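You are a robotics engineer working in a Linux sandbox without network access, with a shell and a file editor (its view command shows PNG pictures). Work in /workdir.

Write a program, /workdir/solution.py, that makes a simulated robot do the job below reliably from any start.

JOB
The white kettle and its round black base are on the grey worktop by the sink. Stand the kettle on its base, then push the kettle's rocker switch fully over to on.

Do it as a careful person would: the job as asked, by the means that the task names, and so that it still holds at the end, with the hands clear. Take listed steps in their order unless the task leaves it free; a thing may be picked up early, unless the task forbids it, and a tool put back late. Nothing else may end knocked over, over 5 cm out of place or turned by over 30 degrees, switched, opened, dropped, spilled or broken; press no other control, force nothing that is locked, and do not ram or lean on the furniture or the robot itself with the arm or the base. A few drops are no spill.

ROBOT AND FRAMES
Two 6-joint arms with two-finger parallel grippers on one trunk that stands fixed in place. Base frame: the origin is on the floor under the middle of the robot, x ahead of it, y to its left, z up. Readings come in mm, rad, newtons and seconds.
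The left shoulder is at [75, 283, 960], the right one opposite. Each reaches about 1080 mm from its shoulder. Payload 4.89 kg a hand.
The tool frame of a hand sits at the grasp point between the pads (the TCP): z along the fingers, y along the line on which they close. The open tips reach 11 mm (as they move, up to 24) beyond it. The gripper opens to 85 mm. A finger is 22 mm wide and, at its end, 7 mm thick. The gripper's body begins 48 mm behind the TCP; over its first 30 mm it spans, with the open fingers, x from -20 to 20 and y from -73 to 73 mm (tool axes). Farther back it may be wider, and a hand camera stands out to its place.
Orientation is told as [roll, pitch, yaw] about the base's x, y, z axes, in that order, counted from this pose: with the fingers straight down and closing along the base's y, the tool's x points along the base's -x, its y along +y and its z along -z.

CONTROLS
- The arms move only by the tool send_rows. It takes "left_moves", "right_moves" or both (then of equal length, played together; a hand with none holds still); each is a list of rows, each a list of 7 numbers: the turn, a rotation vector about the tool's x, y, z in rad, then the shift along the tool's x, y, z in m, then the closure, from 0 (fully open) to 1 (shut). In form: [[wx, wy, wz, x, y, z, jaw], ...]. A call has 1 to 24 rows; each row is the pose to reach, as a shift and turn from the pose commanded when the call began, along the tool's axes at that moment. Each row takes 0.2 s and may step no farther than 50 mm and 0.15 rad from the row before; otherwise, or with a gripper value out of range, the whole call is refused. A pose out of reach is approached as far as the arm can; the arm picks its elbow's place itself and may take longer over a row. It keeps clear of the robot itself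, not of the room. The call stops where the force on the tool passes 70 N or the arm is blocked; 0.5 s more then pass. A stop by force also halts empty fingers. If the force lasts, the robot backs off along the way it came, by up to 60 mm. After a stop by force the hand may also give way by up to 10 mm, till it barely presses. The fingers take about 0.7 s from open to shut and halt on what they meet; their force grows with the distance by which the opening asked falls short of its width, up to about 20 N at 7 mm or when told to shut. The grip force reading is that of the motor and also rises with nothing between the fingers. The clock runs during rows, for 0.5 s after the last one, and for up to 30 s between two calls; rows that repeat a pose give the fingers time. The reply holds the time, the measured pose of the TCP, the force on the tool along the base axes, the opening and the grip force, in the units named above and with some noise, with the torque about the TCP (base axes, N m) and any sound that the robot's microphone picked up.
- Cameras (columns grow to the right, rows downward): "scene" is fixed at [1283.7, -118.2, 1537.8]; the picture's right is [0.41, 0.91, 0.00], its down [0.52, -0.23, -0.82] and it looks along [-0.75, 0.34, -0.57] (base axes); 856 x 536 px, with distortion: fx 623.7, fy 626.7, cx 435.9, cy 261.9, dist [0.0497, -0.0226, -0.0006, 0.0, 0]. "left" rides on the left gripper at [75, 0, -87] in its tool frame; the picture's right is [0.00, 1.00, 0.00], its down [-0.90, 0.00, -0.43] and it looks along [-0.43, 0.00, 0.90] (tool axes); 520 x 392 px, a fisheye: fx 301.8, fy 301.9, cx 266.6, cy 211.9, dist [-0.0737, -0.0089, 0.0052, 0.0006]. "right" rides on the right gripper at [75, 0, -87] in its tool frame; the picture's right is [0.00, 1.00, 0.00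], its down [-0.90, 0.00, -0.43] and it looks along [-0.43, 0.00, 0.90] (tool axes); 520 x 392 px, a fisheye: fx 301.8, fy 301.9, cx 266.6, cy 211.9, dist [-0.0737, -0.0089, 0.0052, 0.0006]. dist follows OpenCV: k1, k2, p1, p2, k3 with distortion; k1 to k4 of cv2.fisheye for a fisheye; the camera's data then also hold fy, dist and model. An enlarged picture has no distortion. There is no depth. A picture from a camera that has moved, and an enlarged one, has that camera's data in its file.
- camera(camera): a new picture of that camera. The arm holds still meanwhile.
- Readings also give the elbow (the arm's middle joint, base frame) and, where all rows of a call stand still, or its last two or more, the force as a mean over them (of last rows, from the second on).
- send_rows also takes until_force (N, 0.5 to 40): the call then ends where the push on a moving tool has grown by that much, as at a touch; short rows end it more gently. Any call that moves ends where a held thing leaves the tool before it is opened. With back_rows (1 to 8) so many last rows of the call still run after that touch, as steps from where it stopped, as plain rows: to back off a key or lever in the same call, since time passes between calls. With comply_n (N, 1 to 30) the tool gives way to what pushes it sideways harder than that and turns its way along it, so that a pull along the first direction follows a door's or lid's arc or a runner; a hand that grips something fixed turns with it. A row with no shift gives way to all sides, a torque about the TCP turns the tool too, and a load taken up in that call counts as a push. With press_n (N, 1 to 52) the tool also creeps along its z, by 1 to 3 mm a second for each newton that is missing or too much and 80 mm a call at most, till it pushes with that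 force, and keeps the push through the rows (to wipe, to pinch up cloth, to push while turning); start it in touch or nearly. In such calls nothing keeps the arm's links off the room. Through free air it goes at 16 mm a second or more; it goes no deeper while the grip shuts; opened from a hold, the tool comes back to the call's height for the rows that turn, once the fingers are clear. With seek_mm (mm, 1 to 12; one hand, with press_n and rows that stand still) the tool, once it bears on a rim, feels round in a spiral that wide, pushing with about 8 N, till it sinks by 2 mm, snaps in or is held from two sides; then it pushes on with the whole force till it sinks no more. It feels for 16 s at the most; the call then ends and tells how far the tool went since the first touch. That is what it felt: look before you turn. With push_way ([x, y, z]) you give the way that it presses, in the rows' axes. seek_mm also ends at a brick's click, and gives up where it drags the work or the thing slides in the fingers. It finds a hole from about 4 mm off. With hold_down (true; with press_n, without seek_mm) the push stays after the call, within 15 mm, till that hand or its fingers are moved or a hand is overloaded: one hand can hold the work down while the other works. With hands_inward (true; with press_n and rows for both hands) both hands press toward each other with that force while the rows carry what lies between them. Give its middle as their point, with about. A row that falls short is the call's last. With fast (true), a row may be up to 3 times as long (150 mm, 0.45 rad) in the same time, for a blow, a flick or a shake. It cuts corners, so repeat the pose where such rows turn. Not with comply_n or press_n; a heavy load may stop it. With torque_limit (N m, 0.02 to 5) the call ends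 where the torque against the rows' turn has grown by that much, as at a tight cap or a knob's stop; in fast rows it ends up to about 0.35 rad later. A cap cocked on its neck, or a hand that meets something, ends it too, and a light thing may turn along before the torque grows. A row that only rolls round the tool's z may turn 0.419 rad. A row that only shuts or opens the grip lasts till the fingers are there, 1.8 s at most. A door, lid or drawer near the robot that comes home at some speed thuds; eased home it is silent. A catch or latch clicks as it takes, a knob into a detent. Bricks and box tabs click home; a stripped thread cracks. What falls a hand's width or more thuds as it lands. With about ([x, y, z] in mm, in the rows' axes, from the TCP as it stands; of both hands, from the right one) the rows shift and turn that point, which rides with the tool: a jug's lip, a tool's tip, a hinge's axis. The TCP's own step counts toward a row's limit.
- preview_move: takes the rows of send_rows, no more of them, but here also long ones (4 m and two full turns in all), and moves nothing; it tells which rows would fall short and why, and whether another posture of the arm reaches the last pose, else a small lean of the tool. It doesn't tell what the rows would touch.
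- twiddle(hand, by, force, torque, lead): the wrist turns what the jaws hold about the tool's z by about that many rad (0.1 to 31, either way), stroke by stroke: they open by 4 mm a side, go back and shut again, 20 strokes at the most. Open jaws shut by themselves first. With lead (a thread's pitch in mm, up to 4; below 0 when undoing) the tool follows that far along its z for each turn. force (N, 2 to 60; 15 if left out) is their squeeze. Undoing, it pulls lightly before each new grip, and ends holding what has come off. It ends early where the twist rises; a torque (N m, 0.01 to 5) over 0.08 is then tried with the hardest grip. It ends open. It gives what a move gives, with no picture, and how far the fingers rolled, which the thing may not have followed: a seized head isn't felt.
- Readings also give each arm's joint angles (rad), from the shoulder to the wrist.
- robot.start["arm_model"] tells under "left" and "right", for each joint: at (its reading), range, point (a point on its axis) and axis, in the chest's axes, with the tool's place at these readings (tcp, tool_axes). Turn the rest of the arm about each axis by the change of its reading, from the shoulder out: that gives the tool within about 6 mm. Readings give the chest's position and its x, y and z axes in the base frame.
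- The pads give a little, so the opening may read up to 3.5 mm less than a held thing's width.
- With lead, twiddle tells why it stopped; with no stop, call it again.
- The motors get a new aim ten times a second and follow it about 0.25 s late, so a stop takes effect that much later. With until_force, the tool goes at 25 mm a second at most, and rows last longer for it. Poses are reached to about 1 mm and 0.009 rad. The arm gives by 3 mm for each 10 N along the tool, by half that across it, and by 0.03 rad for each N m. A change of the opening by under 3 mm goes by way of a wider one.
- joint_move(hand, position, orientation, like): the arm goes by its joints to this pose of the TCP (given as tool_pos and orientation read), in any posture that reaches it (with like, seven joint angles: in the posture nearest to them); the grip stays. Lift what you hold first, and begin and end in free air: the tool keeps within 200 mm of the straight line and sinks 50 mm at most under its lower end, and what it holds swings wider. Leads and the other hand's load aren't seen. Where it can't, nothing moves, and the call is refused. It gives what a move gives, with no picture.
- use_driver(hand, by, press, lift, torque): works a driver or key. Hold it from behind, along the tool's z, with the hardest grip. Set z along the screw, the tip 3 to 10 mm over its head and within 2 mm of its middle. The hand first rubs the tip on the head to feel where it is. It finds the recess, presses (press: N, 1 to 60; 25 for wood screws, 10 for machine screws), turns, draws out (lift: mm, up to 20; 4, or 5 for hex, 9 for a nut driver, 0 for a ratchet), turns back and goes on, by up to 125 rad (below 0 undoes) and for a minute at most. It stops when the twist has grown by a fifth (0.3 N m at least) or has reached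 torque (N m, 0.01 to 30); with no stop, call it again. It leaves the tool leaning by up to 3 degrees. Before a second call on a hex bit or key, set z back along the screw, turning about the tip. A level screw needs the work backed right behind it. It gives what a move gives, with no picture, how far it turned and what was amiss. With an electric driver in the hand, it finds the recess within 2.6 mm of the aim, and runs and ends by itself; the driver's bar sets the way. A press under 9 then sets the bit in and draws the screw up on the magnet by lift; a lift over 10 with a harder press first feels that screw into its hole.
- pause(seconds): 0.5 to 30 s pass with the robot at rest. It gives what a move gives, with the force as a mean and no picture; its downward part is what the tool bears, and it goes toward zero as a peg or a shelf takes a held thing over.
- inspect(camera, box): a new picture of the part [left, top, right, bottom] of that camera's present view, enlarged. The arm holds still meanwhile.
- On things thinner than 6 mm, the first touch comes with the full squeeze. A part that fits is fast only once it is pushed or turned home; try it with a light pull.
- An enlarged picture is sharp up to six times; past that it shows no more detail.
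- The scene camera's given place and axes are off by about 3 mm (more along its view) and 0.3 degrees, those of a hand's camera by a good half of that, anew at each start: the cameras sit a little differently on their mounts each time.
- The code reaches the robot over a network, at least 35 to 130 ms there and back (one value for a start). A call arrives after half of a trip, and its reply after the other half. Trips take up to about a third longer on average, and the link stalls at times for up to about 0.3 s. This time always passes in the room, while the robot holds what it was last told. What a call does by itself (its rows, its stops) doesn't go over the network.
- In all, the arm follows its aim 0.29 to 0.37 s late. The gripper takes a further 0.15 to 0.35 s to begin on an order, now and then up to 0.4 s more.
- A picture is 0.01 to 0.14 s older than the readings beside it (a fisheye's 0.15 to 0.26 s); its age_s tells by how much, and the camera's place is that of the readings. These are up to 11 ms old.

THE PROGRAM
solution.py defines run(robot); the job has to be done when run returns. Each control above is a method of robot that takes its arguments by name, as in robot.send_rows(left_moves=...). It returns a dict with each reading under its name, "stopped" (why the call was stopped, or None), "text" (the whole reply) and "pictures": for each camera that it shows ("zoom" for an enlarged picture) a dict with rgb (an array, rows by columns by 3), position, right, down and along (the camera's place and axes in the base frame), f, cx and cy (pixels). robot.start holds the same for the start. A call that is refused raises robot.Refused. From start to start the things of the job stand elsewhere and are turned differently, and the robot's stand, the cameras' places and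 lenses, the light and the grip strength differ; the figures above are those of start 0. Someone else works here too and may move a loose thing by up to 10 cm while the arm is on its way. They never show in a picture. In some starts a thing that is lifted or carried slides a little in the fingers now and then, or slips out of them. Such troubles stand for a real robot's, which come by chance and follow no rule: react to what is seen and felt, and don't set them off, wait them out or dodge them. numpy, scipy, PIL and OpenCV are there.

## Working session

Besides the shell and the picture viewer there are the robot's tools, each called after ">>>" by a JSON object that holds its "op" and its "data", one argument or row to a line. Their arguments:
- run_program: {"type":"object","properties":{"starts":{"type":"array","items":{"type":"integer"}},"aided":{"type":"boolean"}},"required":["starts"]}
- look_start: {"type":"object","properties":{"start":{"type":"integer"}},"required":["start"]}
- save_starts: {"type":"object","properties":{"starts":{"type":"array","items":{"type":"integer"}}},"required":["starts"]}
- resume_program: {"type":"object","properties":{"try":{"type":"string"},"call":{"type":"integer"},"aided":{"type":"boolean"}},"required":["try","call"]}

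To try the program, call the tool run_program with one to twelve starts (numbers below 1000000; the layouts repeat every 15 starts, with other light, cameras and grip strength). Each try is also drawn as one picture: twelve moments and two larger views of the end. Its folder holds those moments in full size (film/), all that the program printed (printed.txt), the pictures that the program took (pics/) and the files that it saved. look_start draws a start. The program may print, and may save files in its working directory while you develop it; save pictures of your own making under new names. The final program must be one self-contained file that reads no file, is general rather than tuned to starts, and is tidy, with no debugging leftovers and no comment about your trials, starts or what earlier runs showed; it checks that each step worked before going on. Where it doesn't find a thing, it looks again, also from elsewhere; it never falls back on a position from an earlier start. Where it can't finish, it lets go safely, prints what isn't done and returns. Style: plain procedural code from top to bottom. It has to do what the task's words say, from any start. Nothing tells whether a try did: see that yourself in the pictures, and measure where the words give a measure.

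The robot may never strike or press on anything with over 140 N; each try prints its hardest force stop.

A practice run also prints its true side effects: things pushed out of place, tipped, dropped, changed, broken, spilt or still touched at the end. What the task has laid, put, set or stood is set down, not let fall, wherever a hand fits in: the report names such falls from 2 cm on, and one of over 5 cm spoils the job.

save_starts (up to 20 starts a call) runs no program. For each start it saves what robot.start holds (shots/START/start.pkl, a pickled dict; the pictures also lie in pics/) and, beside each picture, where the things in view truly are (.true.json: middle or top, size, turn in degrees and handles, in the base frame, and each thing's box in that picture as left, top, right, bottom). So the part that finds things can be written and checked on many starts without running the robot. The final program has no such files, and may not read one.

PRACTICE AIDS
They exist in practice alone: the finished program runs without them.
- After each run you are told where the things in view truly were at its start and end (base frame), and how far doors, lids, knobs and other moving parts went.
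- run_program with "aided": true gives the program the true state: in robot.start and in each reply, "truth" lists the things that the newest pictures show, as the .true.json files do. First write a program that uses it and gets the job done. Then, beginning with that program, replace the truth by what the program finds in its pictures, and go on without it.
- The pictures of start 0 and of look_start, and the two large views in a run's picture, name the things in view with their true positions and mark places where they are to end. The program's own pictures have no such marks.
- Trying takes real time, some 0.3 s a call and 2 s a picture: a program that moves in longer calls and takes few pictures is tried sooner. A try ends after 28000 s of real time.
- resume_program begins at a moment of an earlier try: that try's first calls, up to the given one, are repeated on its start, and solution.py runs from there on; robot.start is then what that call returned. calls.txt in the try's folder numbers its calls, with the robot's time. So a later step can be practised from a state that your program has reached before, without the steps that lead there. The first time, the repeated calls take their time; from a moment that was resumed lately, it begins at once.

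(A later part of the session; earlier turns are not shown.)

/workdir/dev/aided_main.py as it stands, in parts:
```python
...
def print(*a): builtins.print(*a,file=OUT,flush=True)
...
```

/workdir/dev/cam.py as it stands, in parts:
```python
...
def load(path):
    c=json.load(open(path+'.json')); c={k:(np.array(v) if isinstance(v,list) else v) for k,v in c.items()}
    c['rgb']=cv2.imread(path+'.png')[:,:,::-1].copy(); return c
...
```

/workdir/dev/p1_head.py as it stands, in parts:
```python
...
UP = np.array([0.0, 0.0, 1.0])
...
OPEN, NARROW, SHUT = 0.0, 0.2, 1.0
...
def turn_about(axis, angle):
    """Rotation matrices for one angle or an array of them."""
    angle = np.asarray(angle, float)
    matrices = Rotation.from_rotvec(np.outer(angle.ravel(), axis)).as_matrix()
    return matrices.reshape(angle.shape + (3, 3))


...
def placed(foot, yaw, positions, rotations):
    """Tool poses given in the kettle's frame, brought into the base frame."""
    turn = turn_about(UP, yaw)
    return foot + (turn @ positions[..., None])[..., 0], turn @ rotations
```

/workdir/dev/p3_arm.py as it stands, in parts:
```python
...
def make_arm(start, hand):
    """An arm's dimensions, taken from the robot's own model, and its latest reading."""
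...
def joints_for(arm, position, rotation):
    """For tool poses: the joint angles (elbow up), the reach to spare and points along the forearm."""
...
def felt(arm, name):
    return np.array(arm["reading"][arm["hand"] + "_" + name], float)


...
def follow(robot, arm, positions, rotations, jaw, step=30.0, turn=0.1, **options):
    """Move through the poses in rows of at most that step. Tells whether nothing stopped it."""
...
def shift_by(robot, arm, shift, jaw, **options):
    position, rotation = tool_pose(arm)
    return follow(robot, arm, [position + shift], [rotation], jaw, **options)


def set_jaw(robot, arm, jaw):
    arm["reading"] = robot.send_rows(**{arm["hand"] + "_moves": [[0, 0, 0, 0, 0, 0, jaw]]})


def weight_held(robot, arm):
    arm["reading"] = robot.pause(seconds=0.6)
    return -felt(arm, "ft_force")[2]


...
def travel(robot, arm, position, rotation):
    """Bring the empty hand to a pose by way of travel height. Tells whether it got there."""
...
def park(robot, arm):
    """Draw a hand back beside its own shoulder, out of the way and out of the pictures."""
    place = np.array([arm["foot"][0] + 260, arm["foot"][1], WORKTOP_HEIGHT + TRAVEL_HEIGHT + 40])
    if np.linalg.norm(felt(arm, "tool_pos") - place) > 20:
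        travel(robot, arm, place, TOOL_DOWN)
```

```bash
cd /workdir; cat dev/p1_head.py dev/p3_arm.py dev/p4_plan.py
```

```text
"""Stand the kettle on its base, then push its rocker switch over to on.

Lengths are in mm and angles in rad unless a name says degrees. The kettle's own frame has its
origin in the middle of the foot, x toward the handle and z up.
"""
import cv2
import numpy as np
from scipy.spatial.transform import Rotation

UP = np.array([0.0, 0.0, 1.0])
TOOL_DOWN = np.diag([-1.0, 1.0, -1.0])

WORKTOP_HEIGHT = 910.0
TRAVEL_HEIGHT = 350.0       # over the worktop, clear of all that stands on it
SEAT_HEIGHT = 16.0          # the kettle's foot over the worktop when it stands on its base
CARRY_HEIGHT = 36.0         # the foot over the worktop while carried: just clear of the base's rim
BAR_HEIGHT = 179.0          # the handle's top bar over the foot
GRIP_HEIGHT = 157.0         # the TCP over the foot, with that bar deep between the pads
WALL_RADIUS = 61.0          # where the fingertips bear on the body, so that it cannot swing
SWITCH_ANGLE = np.radians(-60)
SWITCH_PAD = np.array([112.0, 0.0, 26.0])

OPEN, NARROW, SHUT = 0.0, 0.2, 1.0


# ---------------------------------------------------------------- geometry

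def turn_about(axis, angle):
    """Rotation matrices for one angle or an array of them."""
    angle = np.asarray(angle, float)
    matrices = Rotation.from_rotvec(np.outer(angle.ravel(), axis)).as_matrix()
    return matrices.reshape(angle.shape + (3, 3))


def wrap(angle):
    return (angle + np.pi) % (2 * np.pi) - np.pi


def bearing(vector):
    return np.arctan2(vector[1], vector[0])


def facing_in(degrees_down):
    """Tool axes with the fingers pointing along -x and down, and the camera on the +x side."""
    return turn_about([0, 1, 0], np.radians(90 - degrees_down)) @ np.diag([1.0, -1.0, -1.0])


def placed(foot, yaw, positions, rotations):
    """Tool poses given in the kettle's frame, brought into the base frame."""
    turn = turn_about(UP, yaw)
    return foot + (turn @ positions[..., None])[..., 0], turn @ rotations


# ---------------------------------------------------------------- the arms

def make_arm(start, hand):
    """An arm's dimensions, taken from the robot's own model, and its latest reading."""
    model = start["arm_model"][hand]
    points = np.array(model["point"], float) + start["chest position"]
    tcp = np.array(model["tcp"], float) + start["chest position"]
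    across = np.array(model["axis"][1], float)
    fingers = np.array(model["tool_axes"][2], float)
    wrist = points[6] + fingers * ((points[5] - points[6]) @ fingers)

    def span(a, b):
        return np.linalg.norm(np.cross(b - a, across))

    return {"hand": hand, "reading": start, "foot": points[0], "side": -model["axis"][0][2],
            "upper": span(points[1], points[3]), "fore": span(points[3], points[4]),
            "link": span(points[4], wrist), "offset": (wrist - points[0]) @ across,
            "tool": np.linalg.norm(tcp - wrist), "range": np.array(model["range"], float)}


def joints_for(arm, position, rotation):
    """For tool poses: the joint angles (elbow up), the reach to spare and points along the forearm."""
    fingers, top = rotation[..., 2], rotation[..., 0]
    wrist = position - arm["tool"] * fingers - arm["foot"]
    radius = np.maximum(np.hypot(wrist[..., 0], wrist[..., 1]), abs(arm["offset"]))
    swing = np.arctan2(wrist[..., 1], wrist[..., 0]) - np.arcsin(arm["offset"] / radius)
    ahead = np.stack([np.cos(swing), np.sin(swing), 0 * swing], -1)
    across = np.cross(UP, ahead)
    link = np.cross(fingers, across)
    link /= np.linalg.norm(link, axis=-1, keepdims=True) + 1e-9
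    forearm_end = wrist - arm["link"] * link
    out, high = (forearm_end * ahead).sum(-1), forearm_end[..., 2]
    upper, fore, stretch = arm["upper"], arm["fore"], np.hypot(out, high)
    elbow = np.arccos(np.clip((stretch ** 2 - upper ** 2 - fore ** 2) / (2 * upper * fore), -1, 1))
    shoulder = np.arctan2(out, high) - np.arctan2(fore * np.sin(elbow), upper + fore * np.cos(elbow))
    bend = shoulder + elbow - np.arctan2(-link[..., 2], (link * ahead).sum(-1))
    tilt = np.arccos(np.clip(-arm["side"] * (fingers * across).sum(-1), -1, 1))
    roll = np.arctan2((np.cross(link, top) * fingers).sum(-1), -(link * top).sum(-1))
    joints = np.stack([-arm["side"] * swing, shoulder, 0 * swing, elbow, bend, tilt,
                       arm["side"] * roll], -1)
    inner = arm["foot"] + forearm_end
    outer = inner - arm["offset"] * across
    back = np.sin(shoulder + elbow)[..., None] * ahead + np.cos(shoulder + elbow)[..., None] * UP
    points = [inner, (inner + outer) / 2, outer, outer - 90 * back, outer - 180 * back]
    return joints, upper + fore - stretch, np.stack(points, -2)


def felt(arm, name):
    return np.array(arm["reading"][arm["hand"] + "_" + name], float)


def tool_pose(arm):
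    rotation = Rotation.from_euler("xyz", felt(arm, "orientation")).as_matrix() @ TOOL_DOWN
    return felt(arm, "tool_pos"), rotation


def follow(robot, arm, positions, rotations, jaw, step=30.0, turn=0.1, **options):
    """Move through the poses in rows of at most that step. Tells whether nothing stopped it."""
    path = [tool_pose(arm)]
    for position, rotation in zip(positions, rotations):
        last_position, last_rotation = path[-1]
        spin = Rotation.from_matrix(last_rotation.T @ rotation).as_rotvec()
        shift = position - last_position
        count = int(max(np.linalg.norm(shift) / step, np.linalg.norm(spin) / turn)) + 1
        for part in np.arange(1, count + 1) / count:
            path.append((last_position + part * shift,
                         last_rotation @ Rotation.from_rotvec(part * spin).as_matrix()))
    origin, axes = path[0]
    for first in range(1, len(path), 24):
        batch = path[first:first + 24]
        rows = [[*Rotation.from_matrix(axes.T @ rotation).as_rotvec().tolist(),
                 *(axes.T @ (position - origin) / 1000).tolist(), jaw] for position, rotation in batch]
        arm["reading"] = robot.send_rows(**{arm["hand"] + "_moves": rows}, **options)
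        if arm["reading"]["stopped"]:
            return False
        origin, axes = batch[-1]
    return True


def shift_by(robot, arm, shift, jaw, **options):
    position, rotation = tool_pose(arm)
    return follow(robot, arm, [position + shift], [rotation], jaw, **options)


def set_jaw(robot, arm, jaw):
    arm["reading"] = robot.send_rows(**{arm["hand"] + "_moves": [[0, 0, 0, 0, 0, 0, jaw]]})


def weight_held(robot, arm):
    arm["reading"] = robot.pause(seconds=0.6)
    return -felt(arm, "ft_force")[2]


def overhead(arm, position, rotation):
    """A place at travel height above this one, drawn toward the arm as far as its reach needs."""
    above = np.array([position[0], position[1], max(position[2], WORKTOP_HEIGHT + TRAVEL_HEIGHT)])
    inward = (arm["foot"] - above) * [1, 1, 0]
    for _ in range(40):
        if joints_for(arm, above, rotation)[1] > 15:
            break
        above = above + 10 * inward / np.linalg.norm(inward)
    return above


def rise(robot, arm):
    position, rotation = tool_pose(arm)
    if position[2] < WORKTOP_HEIGHT + TRAVEL_HEIGHT - 10:
        follow(robot, arm, [overhead(arm, position, rotation)], [rotation], OPEN)


def travel(robot, arm, position, rotation):
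    """Bring the empty hand to a pose by way of travel height. Tells whether it got there."""
    rise(robot, arm)
    above = overhead(arm, position, rotation)
    try:
        arm["reading"] = robot.joint_move(
            hand=arm["hand"], position=above.tolist(),
            orientation=Rotation.from_matrix(rotation @ TOOL_DOWN).as_euler("xyz").tolist(),
            like=joints_for(arm, above, rotation)[0].tolist())
    except robot.Refused:
        return False
    if arm["reading"]["stopped"]:
        return False
    follow(robot, arm, [position], [rotation], OPEN)
    return np.linalg.norm(felt(arm, "tool_pos") - position) < 10


def park(robot, arm):
    """Draw a hand back beside its own shoulder, out of the way and out of the pictures."""
    place = np.array([arm["foot"][0] + 260, arm["foot"][1], WORKTOP_HEIGHT + TRAVEL_HEIGHT + 40])
    if np.linalg.norm(felt(arm, "tool_pos") - place) > 20:
        travel(robot, arm, place, TOOL_DOWN)


# ---------------------------------------------------------------- planning

HAND_BALLS = np.array([[0, 0, 0, 25], [0, 45, -50, 30], [0, -45, -50, 30], [0, 0, -90, 45],
                       [75, 0, -87, 30], [-50, 0, -95, 30], [0, 0, -160, 45], [0, 0, -242, 70]], float)
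FOREARM_RADIUS = 65.0
KETTLE_BALLS = np.array([[0, 0, 60, 80], [126, 0, 90, 14], [56, -97, 26, 18]], float)


def clearance(centres, radii, obstacles):
    """The least gap, along paths, between moving balls and upright cylinders."""
    gap = np.full(centres.shape[:-3], 1000.0)
    for place, radius, height in obstacles:
        beside = np.linalg.norm(centres[..., :2] - place[:2], axis=-1) - radius
        above = centres[..., 2] - place[2] - height
        gap = np.minimum(gap, (np.maximum(beside, above) - radii).min((-1, -2)))
    return gap


def riding(balls, positions, rotations):
    """Centres and radii of balls that ride along with poses."""
    return positions[..., None, :] + balls[:, :3] @ np.swapaxes(rotations, -1, -2), balls[:, 3]


def merit(arm, positions, rotations, obstacles):
    """How good paths of the tool are, by reach to spare and room; -inf where the arm cannot follow."""
    joints, spare, forearm = joints_for(arm, positions, rotations)
    within = (joints >= arm["range"][:, 0] * 0.99) & (joints <= arm["range"][:, 1] * 0.99)
    possible = (within.all(-1) & (np.sin(joints[..., 5]) > 0.4) & (spare > 4)).all(-1)
    possible &= (np.abs(np.diff(joints[..., 6], axis=-1)) < 2.0).all(-1)
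    room = np.minimum(clearance(*riding(HAND_BALLS, positions, rotations), obstacles),
                      clearance(forearm, FOREARM_RADIUS, obstacles))
    score = 0.5 * np.minimum(spare.min(-1) - 40, 0) + 3 * np.minimum(room - 35, 0)
    return np.where(possible, score, -np.inf)


def grip_path(down, roll, lean):
    """Tool poses in the kettle's frame, from a view of the handle down to the grip on its top bar.

    The hand points `down` degrees below level and is rolled about the bar by `roll` degrees. Where
    reach is short, it leans over the lid by `lean` degrees more at the top of the path.
    """
    axes = facing_in(down)
    grip = np.array([WALL_RADIUS - 21 * axes[0, 2] + 11 * axes[0, 0], 0.0, GRIP_HEIGHT])
    back = np.array([120.0, 85.0, 50.0, 25.0, 0.0])
    positions = grip - np.outer(back, axes[:, 2]) - np.outer(np.maximum(back - 50, 0), [lean / 70, 0, 0])
    rolled = turn_about([1, 0, 0], np.radians(roll))
    bar = BAR_HEIGHT * UP
    return bar + (positions - bar) @ rolled.T, rolled @ facing_in(down + lean * back / 120)


def switch_path(down, aside):
    """Tool poses in the kettle's frame, from a view of the switch to the shut tips on its pad."""
    axes = turn_about(UP, np.radians(aside)) @ facing_in(down)
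    touch = SWITCH_PAD - 23 * axes[:, 2] - 11 * axes[:, 0]
    view = touch + 12 * UP - 80 * axes[:, 2]
    positions = np.array([view + 170 * UP, view, touch + 12 * UP, touch])
    return placed(np.zeros(3), SWITCH_ANGLE, positions, np.array([axes] * 4))


def plan_press(arm, foot, yaws, obstacles):
    """For each yaw of the kettle, the merit and the shape of the best way to its switch."""
    shapes = [(down, aside) for down in (78, 70, 60, 50, 40) for aside in (0, -20, -40, 20)]
    merits = np.array([merit(arm, *placed(foot, yaws[:, None], *switch_path(down, aside)), obstacles)
                       - 0.4 * abs(down - 70) - 0.3 * abs(aside) for down, aside in shapes])
    return merits.max(0), [shapes[best] for best in merits.argmax(0)]


def carry_path(kettle, goal, height, turn, bulge):
    """Places of the foot and yaws of the kettle, lifted to a height and on its way to the goal."""
    part = np.linspace(0, 1, 11)
    way = (goal - kettle["foot"]) * [1, 1, 0]
    sideways = np.cross(UP, way) / (np.linalg.norm(way) + 1e-6)
    feet = kettle["foot"] + np.outer(part, way) + np.outer(bulge * np.sin(np.pi * part), sideways)
    feet[:, 2] = height
    return feet, kettle["yaw"] + np.multiply.outer(turn, part)


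def plan_carry(arm, kettle, goal, height, turns, end_merits, obstacles):
    """The best grip, turn and way by which this arm takes the kettle to the goal, or None."""
    best = {"merit": -np.inf}
    for down in (60, 65, 70, 75, 80, 85):
        for roll in (0, 15, -15, 30, -30):
            paths = [grip_path(down, roll, lean) for lean in (0, 15, 30)]
            cost = np.array([0.0, 3.0, 6.0])
            picks = [merit(arm, *placed(kettle["foot"], kettle["yaw"], *path), obstacles)
                     for path in paths] - cost
            if picks.max() < best["merit"] or np.isinf(picks.max()):
                continue
            leaves = [merit(arm, *placed(goal, kettle["yaw"] + turns[:, None], *path), obstacles)
                      for path in paths] - cost[:, None]
            for bulge in (0, 60, -60, 120, -120):
                feet, yaws = carry_path(kettle, goal, height, turns, bulge)
                room = clearance(*riding(KETTLE_BALLS, feet, turn_about(UP, yaws)), obstacles)
                merits = (merit(arm, *placed(feet, yaws, paths[0][0][-1], paths[0][1][-1]), obstacles)
                          + picks.max() + leaves.max(0) + end_merits + 3 * np.minimum(room - 40, 0)
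                          - 1.0 * abs(down - 82) - 0.8 * abs(roll) - 0.2 * abs(bulge) - 3 * np.abs(turns))
                i = merits.argmax()
                if merits[i] > best["merit"]:
                    best = {"merit": merits[i], "arm": arm, "goal": goal, "height": height,
                            "turn": turns[i], "bulge": bulge, "pick": paths[picks.argmax()],
                            "leave": paths[leaves[:, i].argmax()], "shape": (down, roll)}
    return best if "arm" in best else None


def plan_move(arms, kettle, base, obstacles):
    """A carry onto the base; failing that, a turn on the spot that brings the handle into reach."""
    turns = np.radians(np.arange(-200, 201, 10))
    seat = base + SEAT_HEIGHT * UP
    plans = []
    for arm in arms:
        presses = plan_press(arm, seat, kettle["yaw"] + turns, obstacles)[0]
        plans.append(plan_carry(arm, kettle, seat, base[2] + CARRY_HEIGHT, turns, presses, obstacles))
    if not any(plans):
        nearest = min(arms, key=lambda arm: np.linalg.norm(arm["foot"] - base))
        away = np.abs(wrap(kettle["yaw"] + turns - bearing(nearest["foot"] - kettle["foot"])))
        gain = np.where(np.abs(turns) > 0.4, -20 * np.maximum(away - 1.0, 0), -np.inf)
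        plans = [plan_carry(arm, kettle, kettle["foot"], kettle["foot"][2] + 15, turns, gain, obstacles)
                 for arm in arms]
    return max(filter(None, plans), key=lambda plan: plan["merit"], default=None)
```

```bash
cd /workdir; cat dev/aided_main.py; cat dev/cam.py; cat dev/lib0.py
```

```text
import builtins
OUT=open('notes.txt','w')
def print(*a): builtins.print(*a,file=OUT,flush=True)
import pickle
LOG = []
THINGS = {}
def snap(robot, cam, tag, arm=None):
    r = robot.camera(camera=cam)
    T = {t['name']: t for t in (r['truth']['things'] if isinstance(r['truth'], dict) else r['truth'])}
    THINGS.update(T)
    LOG.append(dict(tag=tag, pic=r['pictures'][cam], truth=dict(THINGS), seen=list(T), reading=arm and {k: v for k, v in arm['reading'].items() if k not in ('pictures', 'truth', 'text')}, hand=arm and arm['hand']))
    k = THINGS['kettle']; a = np.radians(k['yaw'])
    C = np.array(k['centre'], float) - 31.5*np.array([np.cos(a), np.sin(a), 0]); C[2] = k['foot_top_z'][0]
    b = THINGS['kettle base']; B = np.array(b.get('top', b.get('centre')), float); B[2] = 910
    print(f"  {tag}: kettle {C.round()} {k['yaw']} tilt {k['tilt']} base {B[:2]}")
    return dict(foot=C, yaw=a), B
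def job(robot):
    arms = [make_arm(robot.start, h) for h in ('left', 'right')]
    kettle, base = snap(robot, 'scene', 'start')
    for attempt in range(3):
        obs = [(np.array([*THINGS[n]['centre'][:2], 910.]), r, h) for n, r, h in (('dish soap bottle', 45, 205), ('spray bottle', 60, 280)) if n in THINGS]
        plan = plan_move(arms, kettle, base, obs)
        if not plan: print('no plan'); return
        arm = plan['arm']; h = arm['hand']; print('plan', h, plan['shape'], round(plan['merit']), plan['goal'])
        for other in arms:
            if other is not arm: park(robot, other)
        P, R = placed(kettle['foot'], kettle['yaw'], *plan['pick'])
        if not travel(robot, arm, P[0], R[0]): print('travel failed', arm['reading']['stopped'])
        k2, base = snap(robot, h, 'look', arm)
        if np.linalg.norm(k2['foot']-kettle['foot']) > 10 or abs(wrap(k2['yaw']-kettle['yaw'])) > 0.1:
            print('MOVED'); kettle, base = snap(robot, 'scene', 'moved'); continue
        follow(robot, arm, P[1:3], R[1:3], NARROW)
        if not follow(robot, arm, P[3:], R[3:], NARROW, step=8, until_force=8): print('approach stopped')
        set_jaw(robot, arm, SHUT)
        feet, yaws = carry_path(kettle, plan['goal'], plan['height'], plan['turn'], plan['bulge'])
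        P, R = placed(feet, yaws, plan['pick'][0][-1], plan['pick'][1][-1])
        ok = follow(robot, arm, P[:1], R[:1], SHUT, step=8)
        w = weight_held(robot, arm); print('lift', w, felt(arm, 'wrist_torque'), felt(arm, 'finger_gap'), felt(arm, 'finger_force'))
        if ok:
            for i in range(1, 11, 2):
                ok = follow(robot, arm, P[i:i+2], R[i:i+2], SHUT, step=12, turn=0.07)
                print('   leg', felt(arm, 'ft_force'), np.linalg.norm(felt(arm, 'wrist_torque')).round(2), felt(arm, 'finger_gap'), felt(arm, 'finger_force'))
                ok = ok and felt(arm, 'ft_force')[2] < -10
                if not ok: break
        if ok:
            w = weight_held(robot, arm); print('over', w, felt(arm, 'wrist_torque'), felt(arm, 'finger_gap'), felt(arm, 'finger_force'))
            snap(robot, h, 'held', arm)
            shift_by(robot, arm, UP*(plan['goal'][2]-plan['height']-5), SHUT, step=1.5, until_force=12)
            print('set', felt(arm, 'ft_force'), (felt(arm, 'tool_pos')-P[-1]).round(1))
            set_jaw(robot, arm, NARROW)
            P, R = placed(plan['goal'], yaws[-1], *plan['leave'])
            follow(robot, arm, P[-2::-1], R[-2::-1], NARROW)
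        else:
            print('SLIP', arm['reading']['stopped'], felt(arm, 'ft_force'), felt(arm, 'finger_gap'), felt(arm, 'tool_pos'))
            snap(robot, h, 'slip', arm); snap(robot, 'scene', 'slipscene')
            shift_by(robot, arm, -30*UP, SHUT, step=3, until_force=10)
            set_jaw(robot, arm, OPEN)
            shift_by(robot, arm, -100*tool_pose(arm)[1][:, 2], OPEN)
        set_jaw(robot, arm, OPEN)
        kettle, base = snap(robot, h, 'after', arm)
        kettle, base = snap(robot, 'scene', 'afterscene')
        if np.linalg.norm((kettle['foot']-base)[:2]) < 7: break
    shape = plan_press(arm, kettle['foot'], np.array([kettle['yaw']]), obs)[1][0]
    P, R = placed(kettle['foot'], kettle['yaw'], *switch_path(*shape))
    follow(robot, arm, P[:2], R[:2], OPEN)
    snap(robot, h, 'switch', arm)
    follow(robot, arm, P[2:3], R[2:3], SHUT); set_jaw(robot, arm, SHUT)
    shift_by(robot, arm, -32*UP, SHUT, step=1.5, until_force=7)
    print('press', (felt(arm, 'tool_pos')-P[-1]).round(1), felt(arm, 'ft_force'), 'click' in arm['reading']['text'])
    follow(robot, arm, P[2:0:-1], R[2:0:-1], SHUT); set_jaw(robot, arm, OPEN)
    snap(robot, h, 'lamp', arm)
    follow(robot, arm, P[:1], R[:1], OPEN)
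def run(robot):
    try: job(robot)
    finally: pickle.dump(LOG, open('log.pkl', 'wb'))
import numpy as np, cv2, json
def load(path):
    c=json.load(open(path+'.json')); c={k:(np.array(v) if isinstance(v,list) else v) for k,v in c.items()}
    c['rgb']=cv2.imread(path+'.png')[:,:,::-1].copy(); return c
def project(c,P):
    d=np.asarray(P,float)-c['position']
    x,y,z=d@c['right'],d@c['down'],d@c['along']
    if c.get('model')=='fisheye':
        r=np.hypot(x,y)+1e-9; t=np.arctan2(r,z); k=c['dist']; t2=t*t
        s=t*(1+t2*(k[0]+t2*(k[1]+t2*(k[2]+t2*k[3]))))/r; u,v=x*s,y*s
    else:
        u,v=x/z,y/z
        if 'dist' in c:
            k1,k2,p1,p2,k3=c['dist']; r2=u*u+v*v; s=1+r2*(k1+r2*(k2+r2*k3))
            u,v=u*s+2*p1*u*v+p2*(r2+2*u*u), v*s+p1*(r2+2*v*v)+2*p2*u*v
    return np.stack([c['cx']+c['f']*u,c['cy']+c.get('fy',c['f'])*v],-1)
def rect(c,o,ex,ey,xr,yr,s=3,grid=20):
    xs=np.arange(xr[0],xr[1],1/s); ys=np.arange(yr[1],yr[0],-1/s)
    P=o+xs[None,:,None]*ex+ys[:,None,None]*ey
    uv=project(c,P).astype(np.float32)
    im=cv2.remap(c['rgb'][:,:,::-1].copy(),uv[...,0],uv[...,1],cv2.INTER_LINEAR)
    im=(255*(im/255.)**0.6).astype(np.uint8)
    for x in range(int(np.ceil(xr[0]/grid))*grid,xr[1],grid):
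        u=int((x-xr[0])*s); cv2.line(im,(u,0),(u,im.shape[0]),(0,200,0),1); cv2.putText(im,str(x),(u+2,12),0,.4,(0,0,255),1)
    for y in range(int(np.ceil(yr[0]/grid))*grid,yr[1],grid):
        v=int((yr[1]-y)*s); cv2.line(im,(0,v),(im.shape[1],v),(0,200,0),1); cv2.putText(im,str(y),(2,v-2),0,.4,(0,0,255),1)
    return im
import numpy as np, cv2, pickle
from scipy.spatial.transform import Rotation as Rot
R0 = np.diag([-1., 1., -1.])
UP = np.array([0, 0, 1.])
def pose(r, h):
    return np.array(r[h+'_tool_pos'], float), Rot.from_euler('xyz', r[h+'_orientation']).as_matrix() @ R0
def rpy(R):
    return Rot.from_matrix(R @ R0).as_euler('xyz').tolist()
def dirv(a):
    return np.array([np.cos(a), np.sin(a), 0.])
def tool(head, down, flip=False):
    z = dirv(head)*np.cos(down) - UP*np.sin(down)
    x = dirv(head)*np.sin(down) + UP*np.cos(down)
    if flip: x = -x
    return np.column_stack([x, np.cross(z, x), z])
def rows_to(p0, Ra, p1, Rb, jaw, step=40., turn=0.12):
    w = Rot.from_matrix(Ra.T @ Rb).as_rotvec(); d = Ra.T @ (p1-p0)
    n = max(1, int(np.ceil(max(np.linalg.norm(d)/step, np.linalg.norm(w)/turn))))
    return [list(w*k/n)+list(d*k/n/1000)+[jaw] for k in range(1, n+1)]
def show(tag, r, h):
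    print(tag, r['time_s'], r[h+'_tool_pos'], r[h+'_orientation'], 'F', r[h+'_ft_force'], 'T', r[h+'_wrist_torque'], 'gap', r[h+'_finger_gap'], r[h+'_finger_force'], r['stopped'])
def move(robot, r, h, p, R, jaw, step=40., turn=0.12, **kw):
    while True:
        p0, Ra = pose(r, h)
        rows = rows_to(p0, Ra, p, R, jaw, step, turn)
        r = robot.send_rows(**{h+'_moves': rows[:24]}, **kw)
        if len(rows) <= 24 or r['stopped']: return r
def truth(r):
    return {t['name']: t for t in (r['truth']['things'] if isinstance(r['truth'], dict) else r['truth'])}
```

```bash
cd /workdir; python3 -c "
import pickle,json,numpy as np
s=pickle.load(open('shots/0/start.pkl','rb'))
m=s['arm_model']['left']
for k,v in m.items(): print(k,v)
print(s['arm_model']['right']['range'],s['arm_model']['right']['axis'])
exec(open('dev/p1_head.py').read()); exec(open('dev/p3_arm.py').read())
a=make_arm(s,'left'); print({k:v for k,v in a.items() if k not in('reading','range')})
import glob
for i in range(15):
    f=glob.glob(f'shots/{i}/**/*scene*.true.json',recursive=True)[0]
    T=json.load(open(f)); T=T['things'] if isinstance(T,dict) else T
    T={t['name']:t for t in T}
    k=T['kettle']; y=np.radians(k['yaw']); C=np.array(k['centre'][:2])-31.5*np.array([np.cos(y),np.sin(y)])
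    b=T['kettle base']; B=b.get('top',b.get('centre'))
    st=pickle.load(open(f'shots/{i}/start.pkl','rb'))
    print(i,C.round(),k['yaw'],B[:2],{n[:6]:(t.get('centre',t.get('top'))[:2]) for n,t in T.items() if 'kettle' not in n}, np.round(st['pictures']['scene']['position']))
"
```

```text
at [-0.10996, -0.20508, 0.0, 1.42524, 1.22016, 1.5708, -0.11013]
range [[-2.96706, 2.96706], [-1.65806, 1.95477], [0.0, 0.0], [0.03491, 2.86234], [-1.15192, 4.76475], [-2.96706, 2.96706], [-3.05433, 3.05433]]
point [[60.0, 420.0, 0.0], [75.1, 282.8, 0.0], [75.1, 282.8, 0.0], [-25.2, 403.6, 416.1], [340.7, 443.9, 550.8], [354.6, 317.7, 550.8], [454.0, 328.7, 450.8]]
axis [[0.0, 0.0, -1.0], [-0.1097, 0.994, 0.0], [0.0, 0.0, 0.0], [-0.1097, 0.994, 0.0], [0.1097, -0.994, 0.0], [0.994, 0.1097, 0.0001], [-0.0001, 0.0, 1.0]]
slides [False, False, False, False, False, False, False]
tcp [454.0, 328.7, 308.7]
tool_axes [[-1.0, 0.0003, -0.0001], [0.0003, 1.0, 0.0], [0.0001, 0.0, -1.0]]
[[-2.96706, 2.96706], [-1.65806, 1.95477], [0.0, 0.0], [0.03491, 2.86234], [-1.15192, 4.76475], [-2.96706, 2.96706], [-3.05433, 3.05433]] [[0.0, 0.0, 1.0], [-0.5176, 0.8556, 0.0], [0.0, 0.0, 0.0], [-0.5176, 0.8556, 0.0], [0.5176, -0.8556, 0.0], [-0.8556, -0.5176, -0.0002], [0.0001, 0.0001, -1.0]]
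{'hand': 'left', 'foot': array([ 60.1, 420. , 960. ]), 'side': 1.0, 'upper': np.float64(424.999214488571), 'fore': np.float64(391.99713370384256), 'link': np.float64(99.97281950615097), 'offset': np.float64(-133.9729028909582), 'tool': np.float64(242.10994020655863)}
0 [746. 153.] 127.0 [940.0, 259.0] {'dish s': [663.0, 536.0]} [1284. -118. 1538.]
1 [660. 303.] 153.0 [1033.0, 243.0] {'dish s': [663.0, 536.0]} [1526. -106. 1923.]
2 [723. 147.] 119.0 [940.0, 259.0] {'dish s': [663.0, 536.0]} [1071. -282. 1662.]
3 [652. 293.] 136.0 [917.0, 264.0] {'dish s': [663.0, 536.0]} [ 660.  911. 1635.]
4 [746. 235.] -62.0 [940.0, 330.0] {} [ 526. -539. 1592.]
5 [679. 225.] 45.0 [945.0, 289.0] {'dish s': [628.0, 571.0]} [1006. -471. 1543.]
6 [693. 160.] 45.0 [905.0, 294.0] {'dish s': [628.0, 571.0]} [ 243. -534. 2003.]
7 [728. 158.] -26.0 [976.0, 223.0] {'dish s': [690.0, 498.0]} [1159. -205. 1703.]
8 [793. 342.] -134.0 [989.0, 140.0] {'dish s': [699.0, 501.0], 'tap sp': [531.0, 883.0]} [ 695. -382. 1771.]
9 [ 755. -245.] -155.0 [792.0, -545.0] {} [ 814.  602. 1839.]
10 [717. 304.] 133.0 [940.0, 259.0] {'dish s': [663.0, 536.0], 'tap sp': [496.0, 919.0]} [1371. -176. 1941.]
11 [658. 288.] 145.0 [940.0, 330.0] {'dish s': [663.0, 607.0]} [1101.  258. 1802.]
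12 [715. 264.] -158.0 [976.0, 224.0] {'dish s': [699.0, 501.0]} [ 648.  826. 1734.]
13 [717. 121.] -50.0 [976.0, 223.0] {'dish s': [690.0, 498.0]} [ 385.  619. 1795.]
14 [729. 418.] -127.0 [940.0, 330.0] {'dish s': [655.0, 604.0]} [ 984. -119. 1771.]
```

View /workdir/start0/pics/000_scene.png

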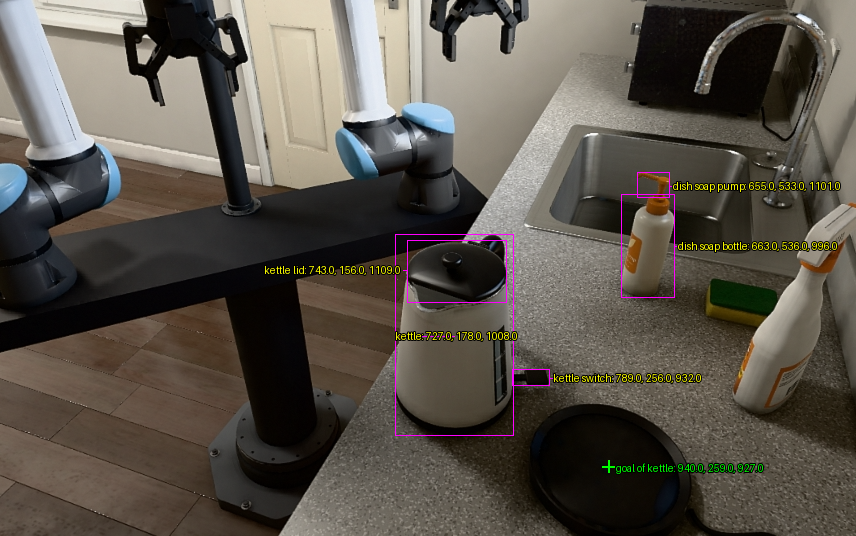

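```bash
cd /workdir; python3 - <<'E'
import json,glob
f=glob.glob('shots/8/**/*scene*.true.json',recursive=True)[0]
T=json.load(open(f)); T=T['things'] if isinstance(T,dict) else T
for t in T:
    if 'kettle' in t['name']: print(t)
E
python3 - <<'E'
import re
s=open('/workdir/dev/p3_arm.py').read()
s=s.replace('''def joints_for(arm, position, rotation):
    """For tool poses: the joint angles (elbow up), the reach to spare and points along the forearm."""
''','''def joints_for(arm, position, rotation, flip=None):
    """For tool poses: the joint angles (elbow up), the reach to spare and points along the forearm."""
    flip = arm.get("flip", 1)
''').replace("link = np.cross(fingers, across)\n","link = flip * np.cross(fingers, across)\n").replace("tilt = np.arccos(","tilt = flip * np.arccos(")
open('/workdir/dev/p3b_arm.py','w').write(s)
E
cat > dev/e_mug.py <<'E'
import builtins, pickle
OUT=open('notes.txt','w')
def print(*a): builtins.print(*a,file=OUT,flush=True)
LOG = []
THINGS = {}
def snap(robot, cam, tag, arm=None):
    r = robot.camera(camera=cam)
    T = {t['name']: t for t in (r['truth']['things'] if isinstance(r['truth'], dict) else r['truth'])}
    THINGS.update(T)
    LOG.append(dict(tag=tag, pic=r['pictures'][cam], truth=dict(THINGS), seen=list(T), reading=arm and {k: v for k, v in arm['reading'].items() if k not in ('pictures', 'truth', 'text')}, hand=arm and arm['hand']))
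    k = THINGS['kettle']; a = np.radians(k['yaw'])
    C = np.array(k['centre'], float) - 31.5*np.array([np.cos(a), np.sin(a), 0]); C[2] = k['foot_top_z'][0]
    b = THINGS['kettle base']; B = np.array(b.get('top', b.get('centre')), float); B[2] = 910
    print(f"  {tag}: kettle {C.round()} {k['yaw']} tilt {k['tilt']} base {B[:2]} seen {'kettle' in T}")
    return dict(foot=C, yaw=a), B
def say(tag, arm):
    print(tag, felt(arm,'tool_pos'), 'F', felt(arm,'ft_force'), 'T', felt(arm,'wrist_torque'), 'gap', felt(arm,'finger_gap'), felt(arm,'finger_force'), arm['reading']['stopped'])
def mug_axes(side, cant, down=0, aside=0):
    z = np.array([0, side, 0.]); c = np.radians(cant)
    x = np.array([np.sin(c), 0, np.cos(c)])
    R = np.column_stack([x, np.cross(z, x), z])
    return turn_about(UP, np.radians(aside)) @ turn_about([1,0,0], -side*np.radians(down)) @ R
def job(robot):
    arms = [make_arm(robot.start, h) for h in ('left', 'right')]
    kettle, base = snap(robot, 'scene', 'start')
    arm = arms[0]; arm['flip'] = -1; h='left'
    park(robot, arms[1])
    side = 1 if np.sin(kettle['yaw']) < 0 else -1
    first = True
    for cant, height, pre, down in ((55,104,4,0),(58,104,3,0),(50,108,6,0),(55,104,30,0),(55,104,4,15)):
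        G = np.array([126., 0, height]); A = mug_axes(side, 45, down); Bx = mug_axes(side, cant, down)
        P, R = placed(kettle['foot'], kettle['yaw'], np.array([G-130*A[:,2], G-45*A[:,2], G, G]), np.array([A, A, A, Bx]))
        if first:
            print('joints', joints_for(arm, P, R)[0].round(2), joints_for(arm, P, R)[1])
            print('travel', travel(robot, arm, P[0], R[0]), felt(arm,'joint angles'), arm['reading']['text'][-200:]); first = False
        follow(robot, arm, P[:1], R[:1], OPEN)
        snap(robot, h, 'look', arm)
        follow(robot, arm, P[1:2], R[1:2], OPEN)
        follow(robot, arm, P[2:3], R[2:3], OPEN, step=8, until_force=8); say('in', arm)
        c = np.radians(cant); g = (23+22*np.sin(c))/np.cos(c)
        jaw = float(np.clip(1-(g-pre)/85, 0, 1))
        follow(robot, arm, P[3:], R[3:], OPEN); set_jaw(robot, arm, jaw); say(f'shut {cant} g {g:.0f} jaw {jaw:.2f}', arm)
        snap(robot, h, 'shut', arm)
        follow(robot, arm, P[3:]+40*UP, R[3:], jaw, step=8); weight_held(robot, arm); say('lift', arm)
        snap(robot, h, 'held', arm); snap(robot, 'scene', 'heldscene', arm)
        d = (base-kettle['foot'])*[1,1,0]; d = 40*d/np.linalg.norm(d)
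        follow(robot, arm, [P[3]+40*UP+d, P[3]+40*UP], [R[3], R[3]], jaw, step=20); weight_held(robot, arm); say('shaken', arm)
        snap(robot, h, 'held', arm)
        shift_by(robot, arm, -45*UP, jaw, step=2, until_force=12); say('set', arm)
        set_jaw(robot, arm, OPEN)
        follow(robot, arm, P[2::-1], R[2::-1], OPEN)
        kettle, base = snap(robot, h, 'after', arm)
def run(robot):
    try: job(robot)
    finally: pickle.dump(LOG, open('log.pkl', 'wb'))
E
cat dev/p1_head.py dev/p3b_arm.py dev/e_mug.py > solution.py
```

```text
{'name': 'kettle', 'centre': [771.0, 319.0, 1008.0], 'size': [219.0, 156.0, 196.0], 'yaw': -134.0, 'tilt': 0, 'foot_top_z': [910.0, 1106.0], 'handles': [[706.0, 252.0, 1023.0]], 'box': [450, 202, 571, 365]}
{'name': 'kettle base', 'top': [989.0, 140.0, 927.0], 'size': [20.0, 20.0], 'yaw': -152.0}
{'name': 'kettle switch', 'centre': [686.0, 369.0, 932.0], 'handles': [[681.0, 370.0, 936.0]], 'moves': 'turns', 'axis': [-0.25, -0.97, 0.0], 'pivot': [723.0, 359.0, 932.0], 'now': -0.0, 'shut_open': [0.0, 14.0], 'box': [435, 291, 453, 308]}
{'name': 'kettle lid', 'centre': [791.0, 338.0, 1109.0], 'handles': [[802.0, 350.0, 1132.0]], 'moves': 'turns', 'axis': [0.71, -0.7, 0.0], 'pivot': [750.0, 297.0, 1109.0], 'now': -0.0, 'shut_open': [0.0, 82.0], 'box': [482, 200, 571, 261]}
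```

>>> {"op": "run_program", "data": {
  "starts": [8,2],
  "aided": true
}}

```text
start 8: the program ran to its end; ended at 135 s after 96 calls; force stops 0; side effects: none; picture: runs/014_start8/film.png
truly, at the start (base frame, mm): kettle middle [771.0, 319.0, 1008.0], turned -134.0 degrees; kettle base top [989.0, 140.0, 927.0], turned -152.0 degrees; kettle switch middle [686.0, 369.0, 932.0], turned to -0.0 degrees (shut 0.0, open 14.0); dish soap pump middle [690.0, 498.0, 1101.0], slid to -0.0 (shut 0.0, open 12.0); dish soap bottle middle [699.0, 501.0, 996.0], turned -20.0 degrees; kettle lid middle [791.0, 338.0, 1109.0], turned to -0.0 degrees (shut 0.0, open 82.0); tap spout middle [531.0, 883.0, 1182.0], turned to 0.0 degrees (shut 0.0, open 60.0)
truly, at the end (base frame, mm): kettle middle [774.0, 308.0, 1008.0], turned -141.0 degrees; kettle base top [989.0, 140.0, 927.0], turned -152.0 degrees; kettle switch middle [695.0, 368.0, 932.0], turned to 0.0 degrees (shut 0.0, open 14.0); dish soap pump middle [690.0, 498.0, 1101.0], slid to -0.0 (shut 0.0, open 12.0); dish soap bottle middle [699.0, 501.0, 996.0], turned -20.0 degrees; kettle lid middle [796.0, 325.0, 1109.0], turned to -0.0 degrees (shut 0.0, open 82.0); sponge middle [813.0, 601.0, 926.0]; spray bottle middle [953.0, 501.0, 1045.0], turned -75.0 degrees; spray bottle trigger middle [944.0, 536.0, 1135.0], turned to -0.0 degrees (shut 0.0, open 20.0); kettle base middle [989.0, 140.0, 921.0], turned -62.0 degrees
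truly, parts that move: kettle switch turns from 0 (shut) to 14 (open) degrees: -0 at the start, -0 to -0 on the way, 0 at the end; dish soap pump slides from 0 (shut) to 12 (open) mm: -0 at the start, -0 to -0 on the way, -0 at the end; kettle lid turns from 0 (shut) to 82 (open) degrees: -0 at the start, -0 to -0 on the way, -0 at the end; tap spout turns from 0 (shut) to 60 (open) degrees: 0 at the start, 0 to 0 on the way, 0 at the end; spray bottle trigger turns from 0 (shut) to 20 (open) degrees: -0 at the start, -0 to -0 on the way, -0 at the end

start 2: the program ran to its end; ended at 130 s after 97 calls; force stops 0; side effects: none; picture: runs/014_start2/film.png
truly, at the start (base frame, mm): kettle middle [708.0, 175.0, 1008.0], turned 119.0 degrees; kettle base top [940.0, 259.0, 927.0], turned -135.0 degrees; kettle switch middle [780.0, 243.0, 932.0], turned to -0.0 degrees (shut 0.0, open 14.0); dish soap pump middle [655.0, 533.0, 1101.0], slid to -0.0 (shut 0.0, open 12.0); dish soap bottle middle [663.0, 536.0, 996.0], turned -20.0 degrees; kettle lid middle [721.0, 151.0, 1109.0], turned to -0.0 degrees (shut 0.0, open 82.0)
truly, at the end (base frame, mm): kettle middle [710.0, 184.0, 1008.0], turned 123.0 degrees; kettle base top [940.0, 259.0, 927.0], turned -135.0 degrees; kettle switch middle [778.0, 257.0, 932.0], turned to 0.0 degrees (shut 0.0, open 14.0); kettle lid middle [724.0, 161.0, 1109.0], turned to -0.0 degrees (shut 0.0, open 82.0); dish soap pump middle [655.0, 533.0, 1101.0], slid to -0.0 (shut 0.0, open 12.0); dish soap bottle middle [663.0, 536.0, 996.0], turned -20.0 degrees; kettle base middle [940.0, 259.0, 921.0], turned -45.0 degrees
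truly, parts that move: kettle switch turns from 0 (shut) to 14 (open) degrees: -0 at the start, -0 to -0 on the way, 0 at the end; dish soap pump slides from 0 (shut) to 12 (open) mm: -0 at the start, -0 to -0 on the way, -0 at the end; kettle lid turns from 0 (shut) to 82 (open) degrees: -0 at the start, -0 to -0 on the way, -0 at the end; spray bottle trigger turns from 0 (shut) to 20 (open) degrees: -0 at the start, -0 to -0 on the way, -0 at the end
```

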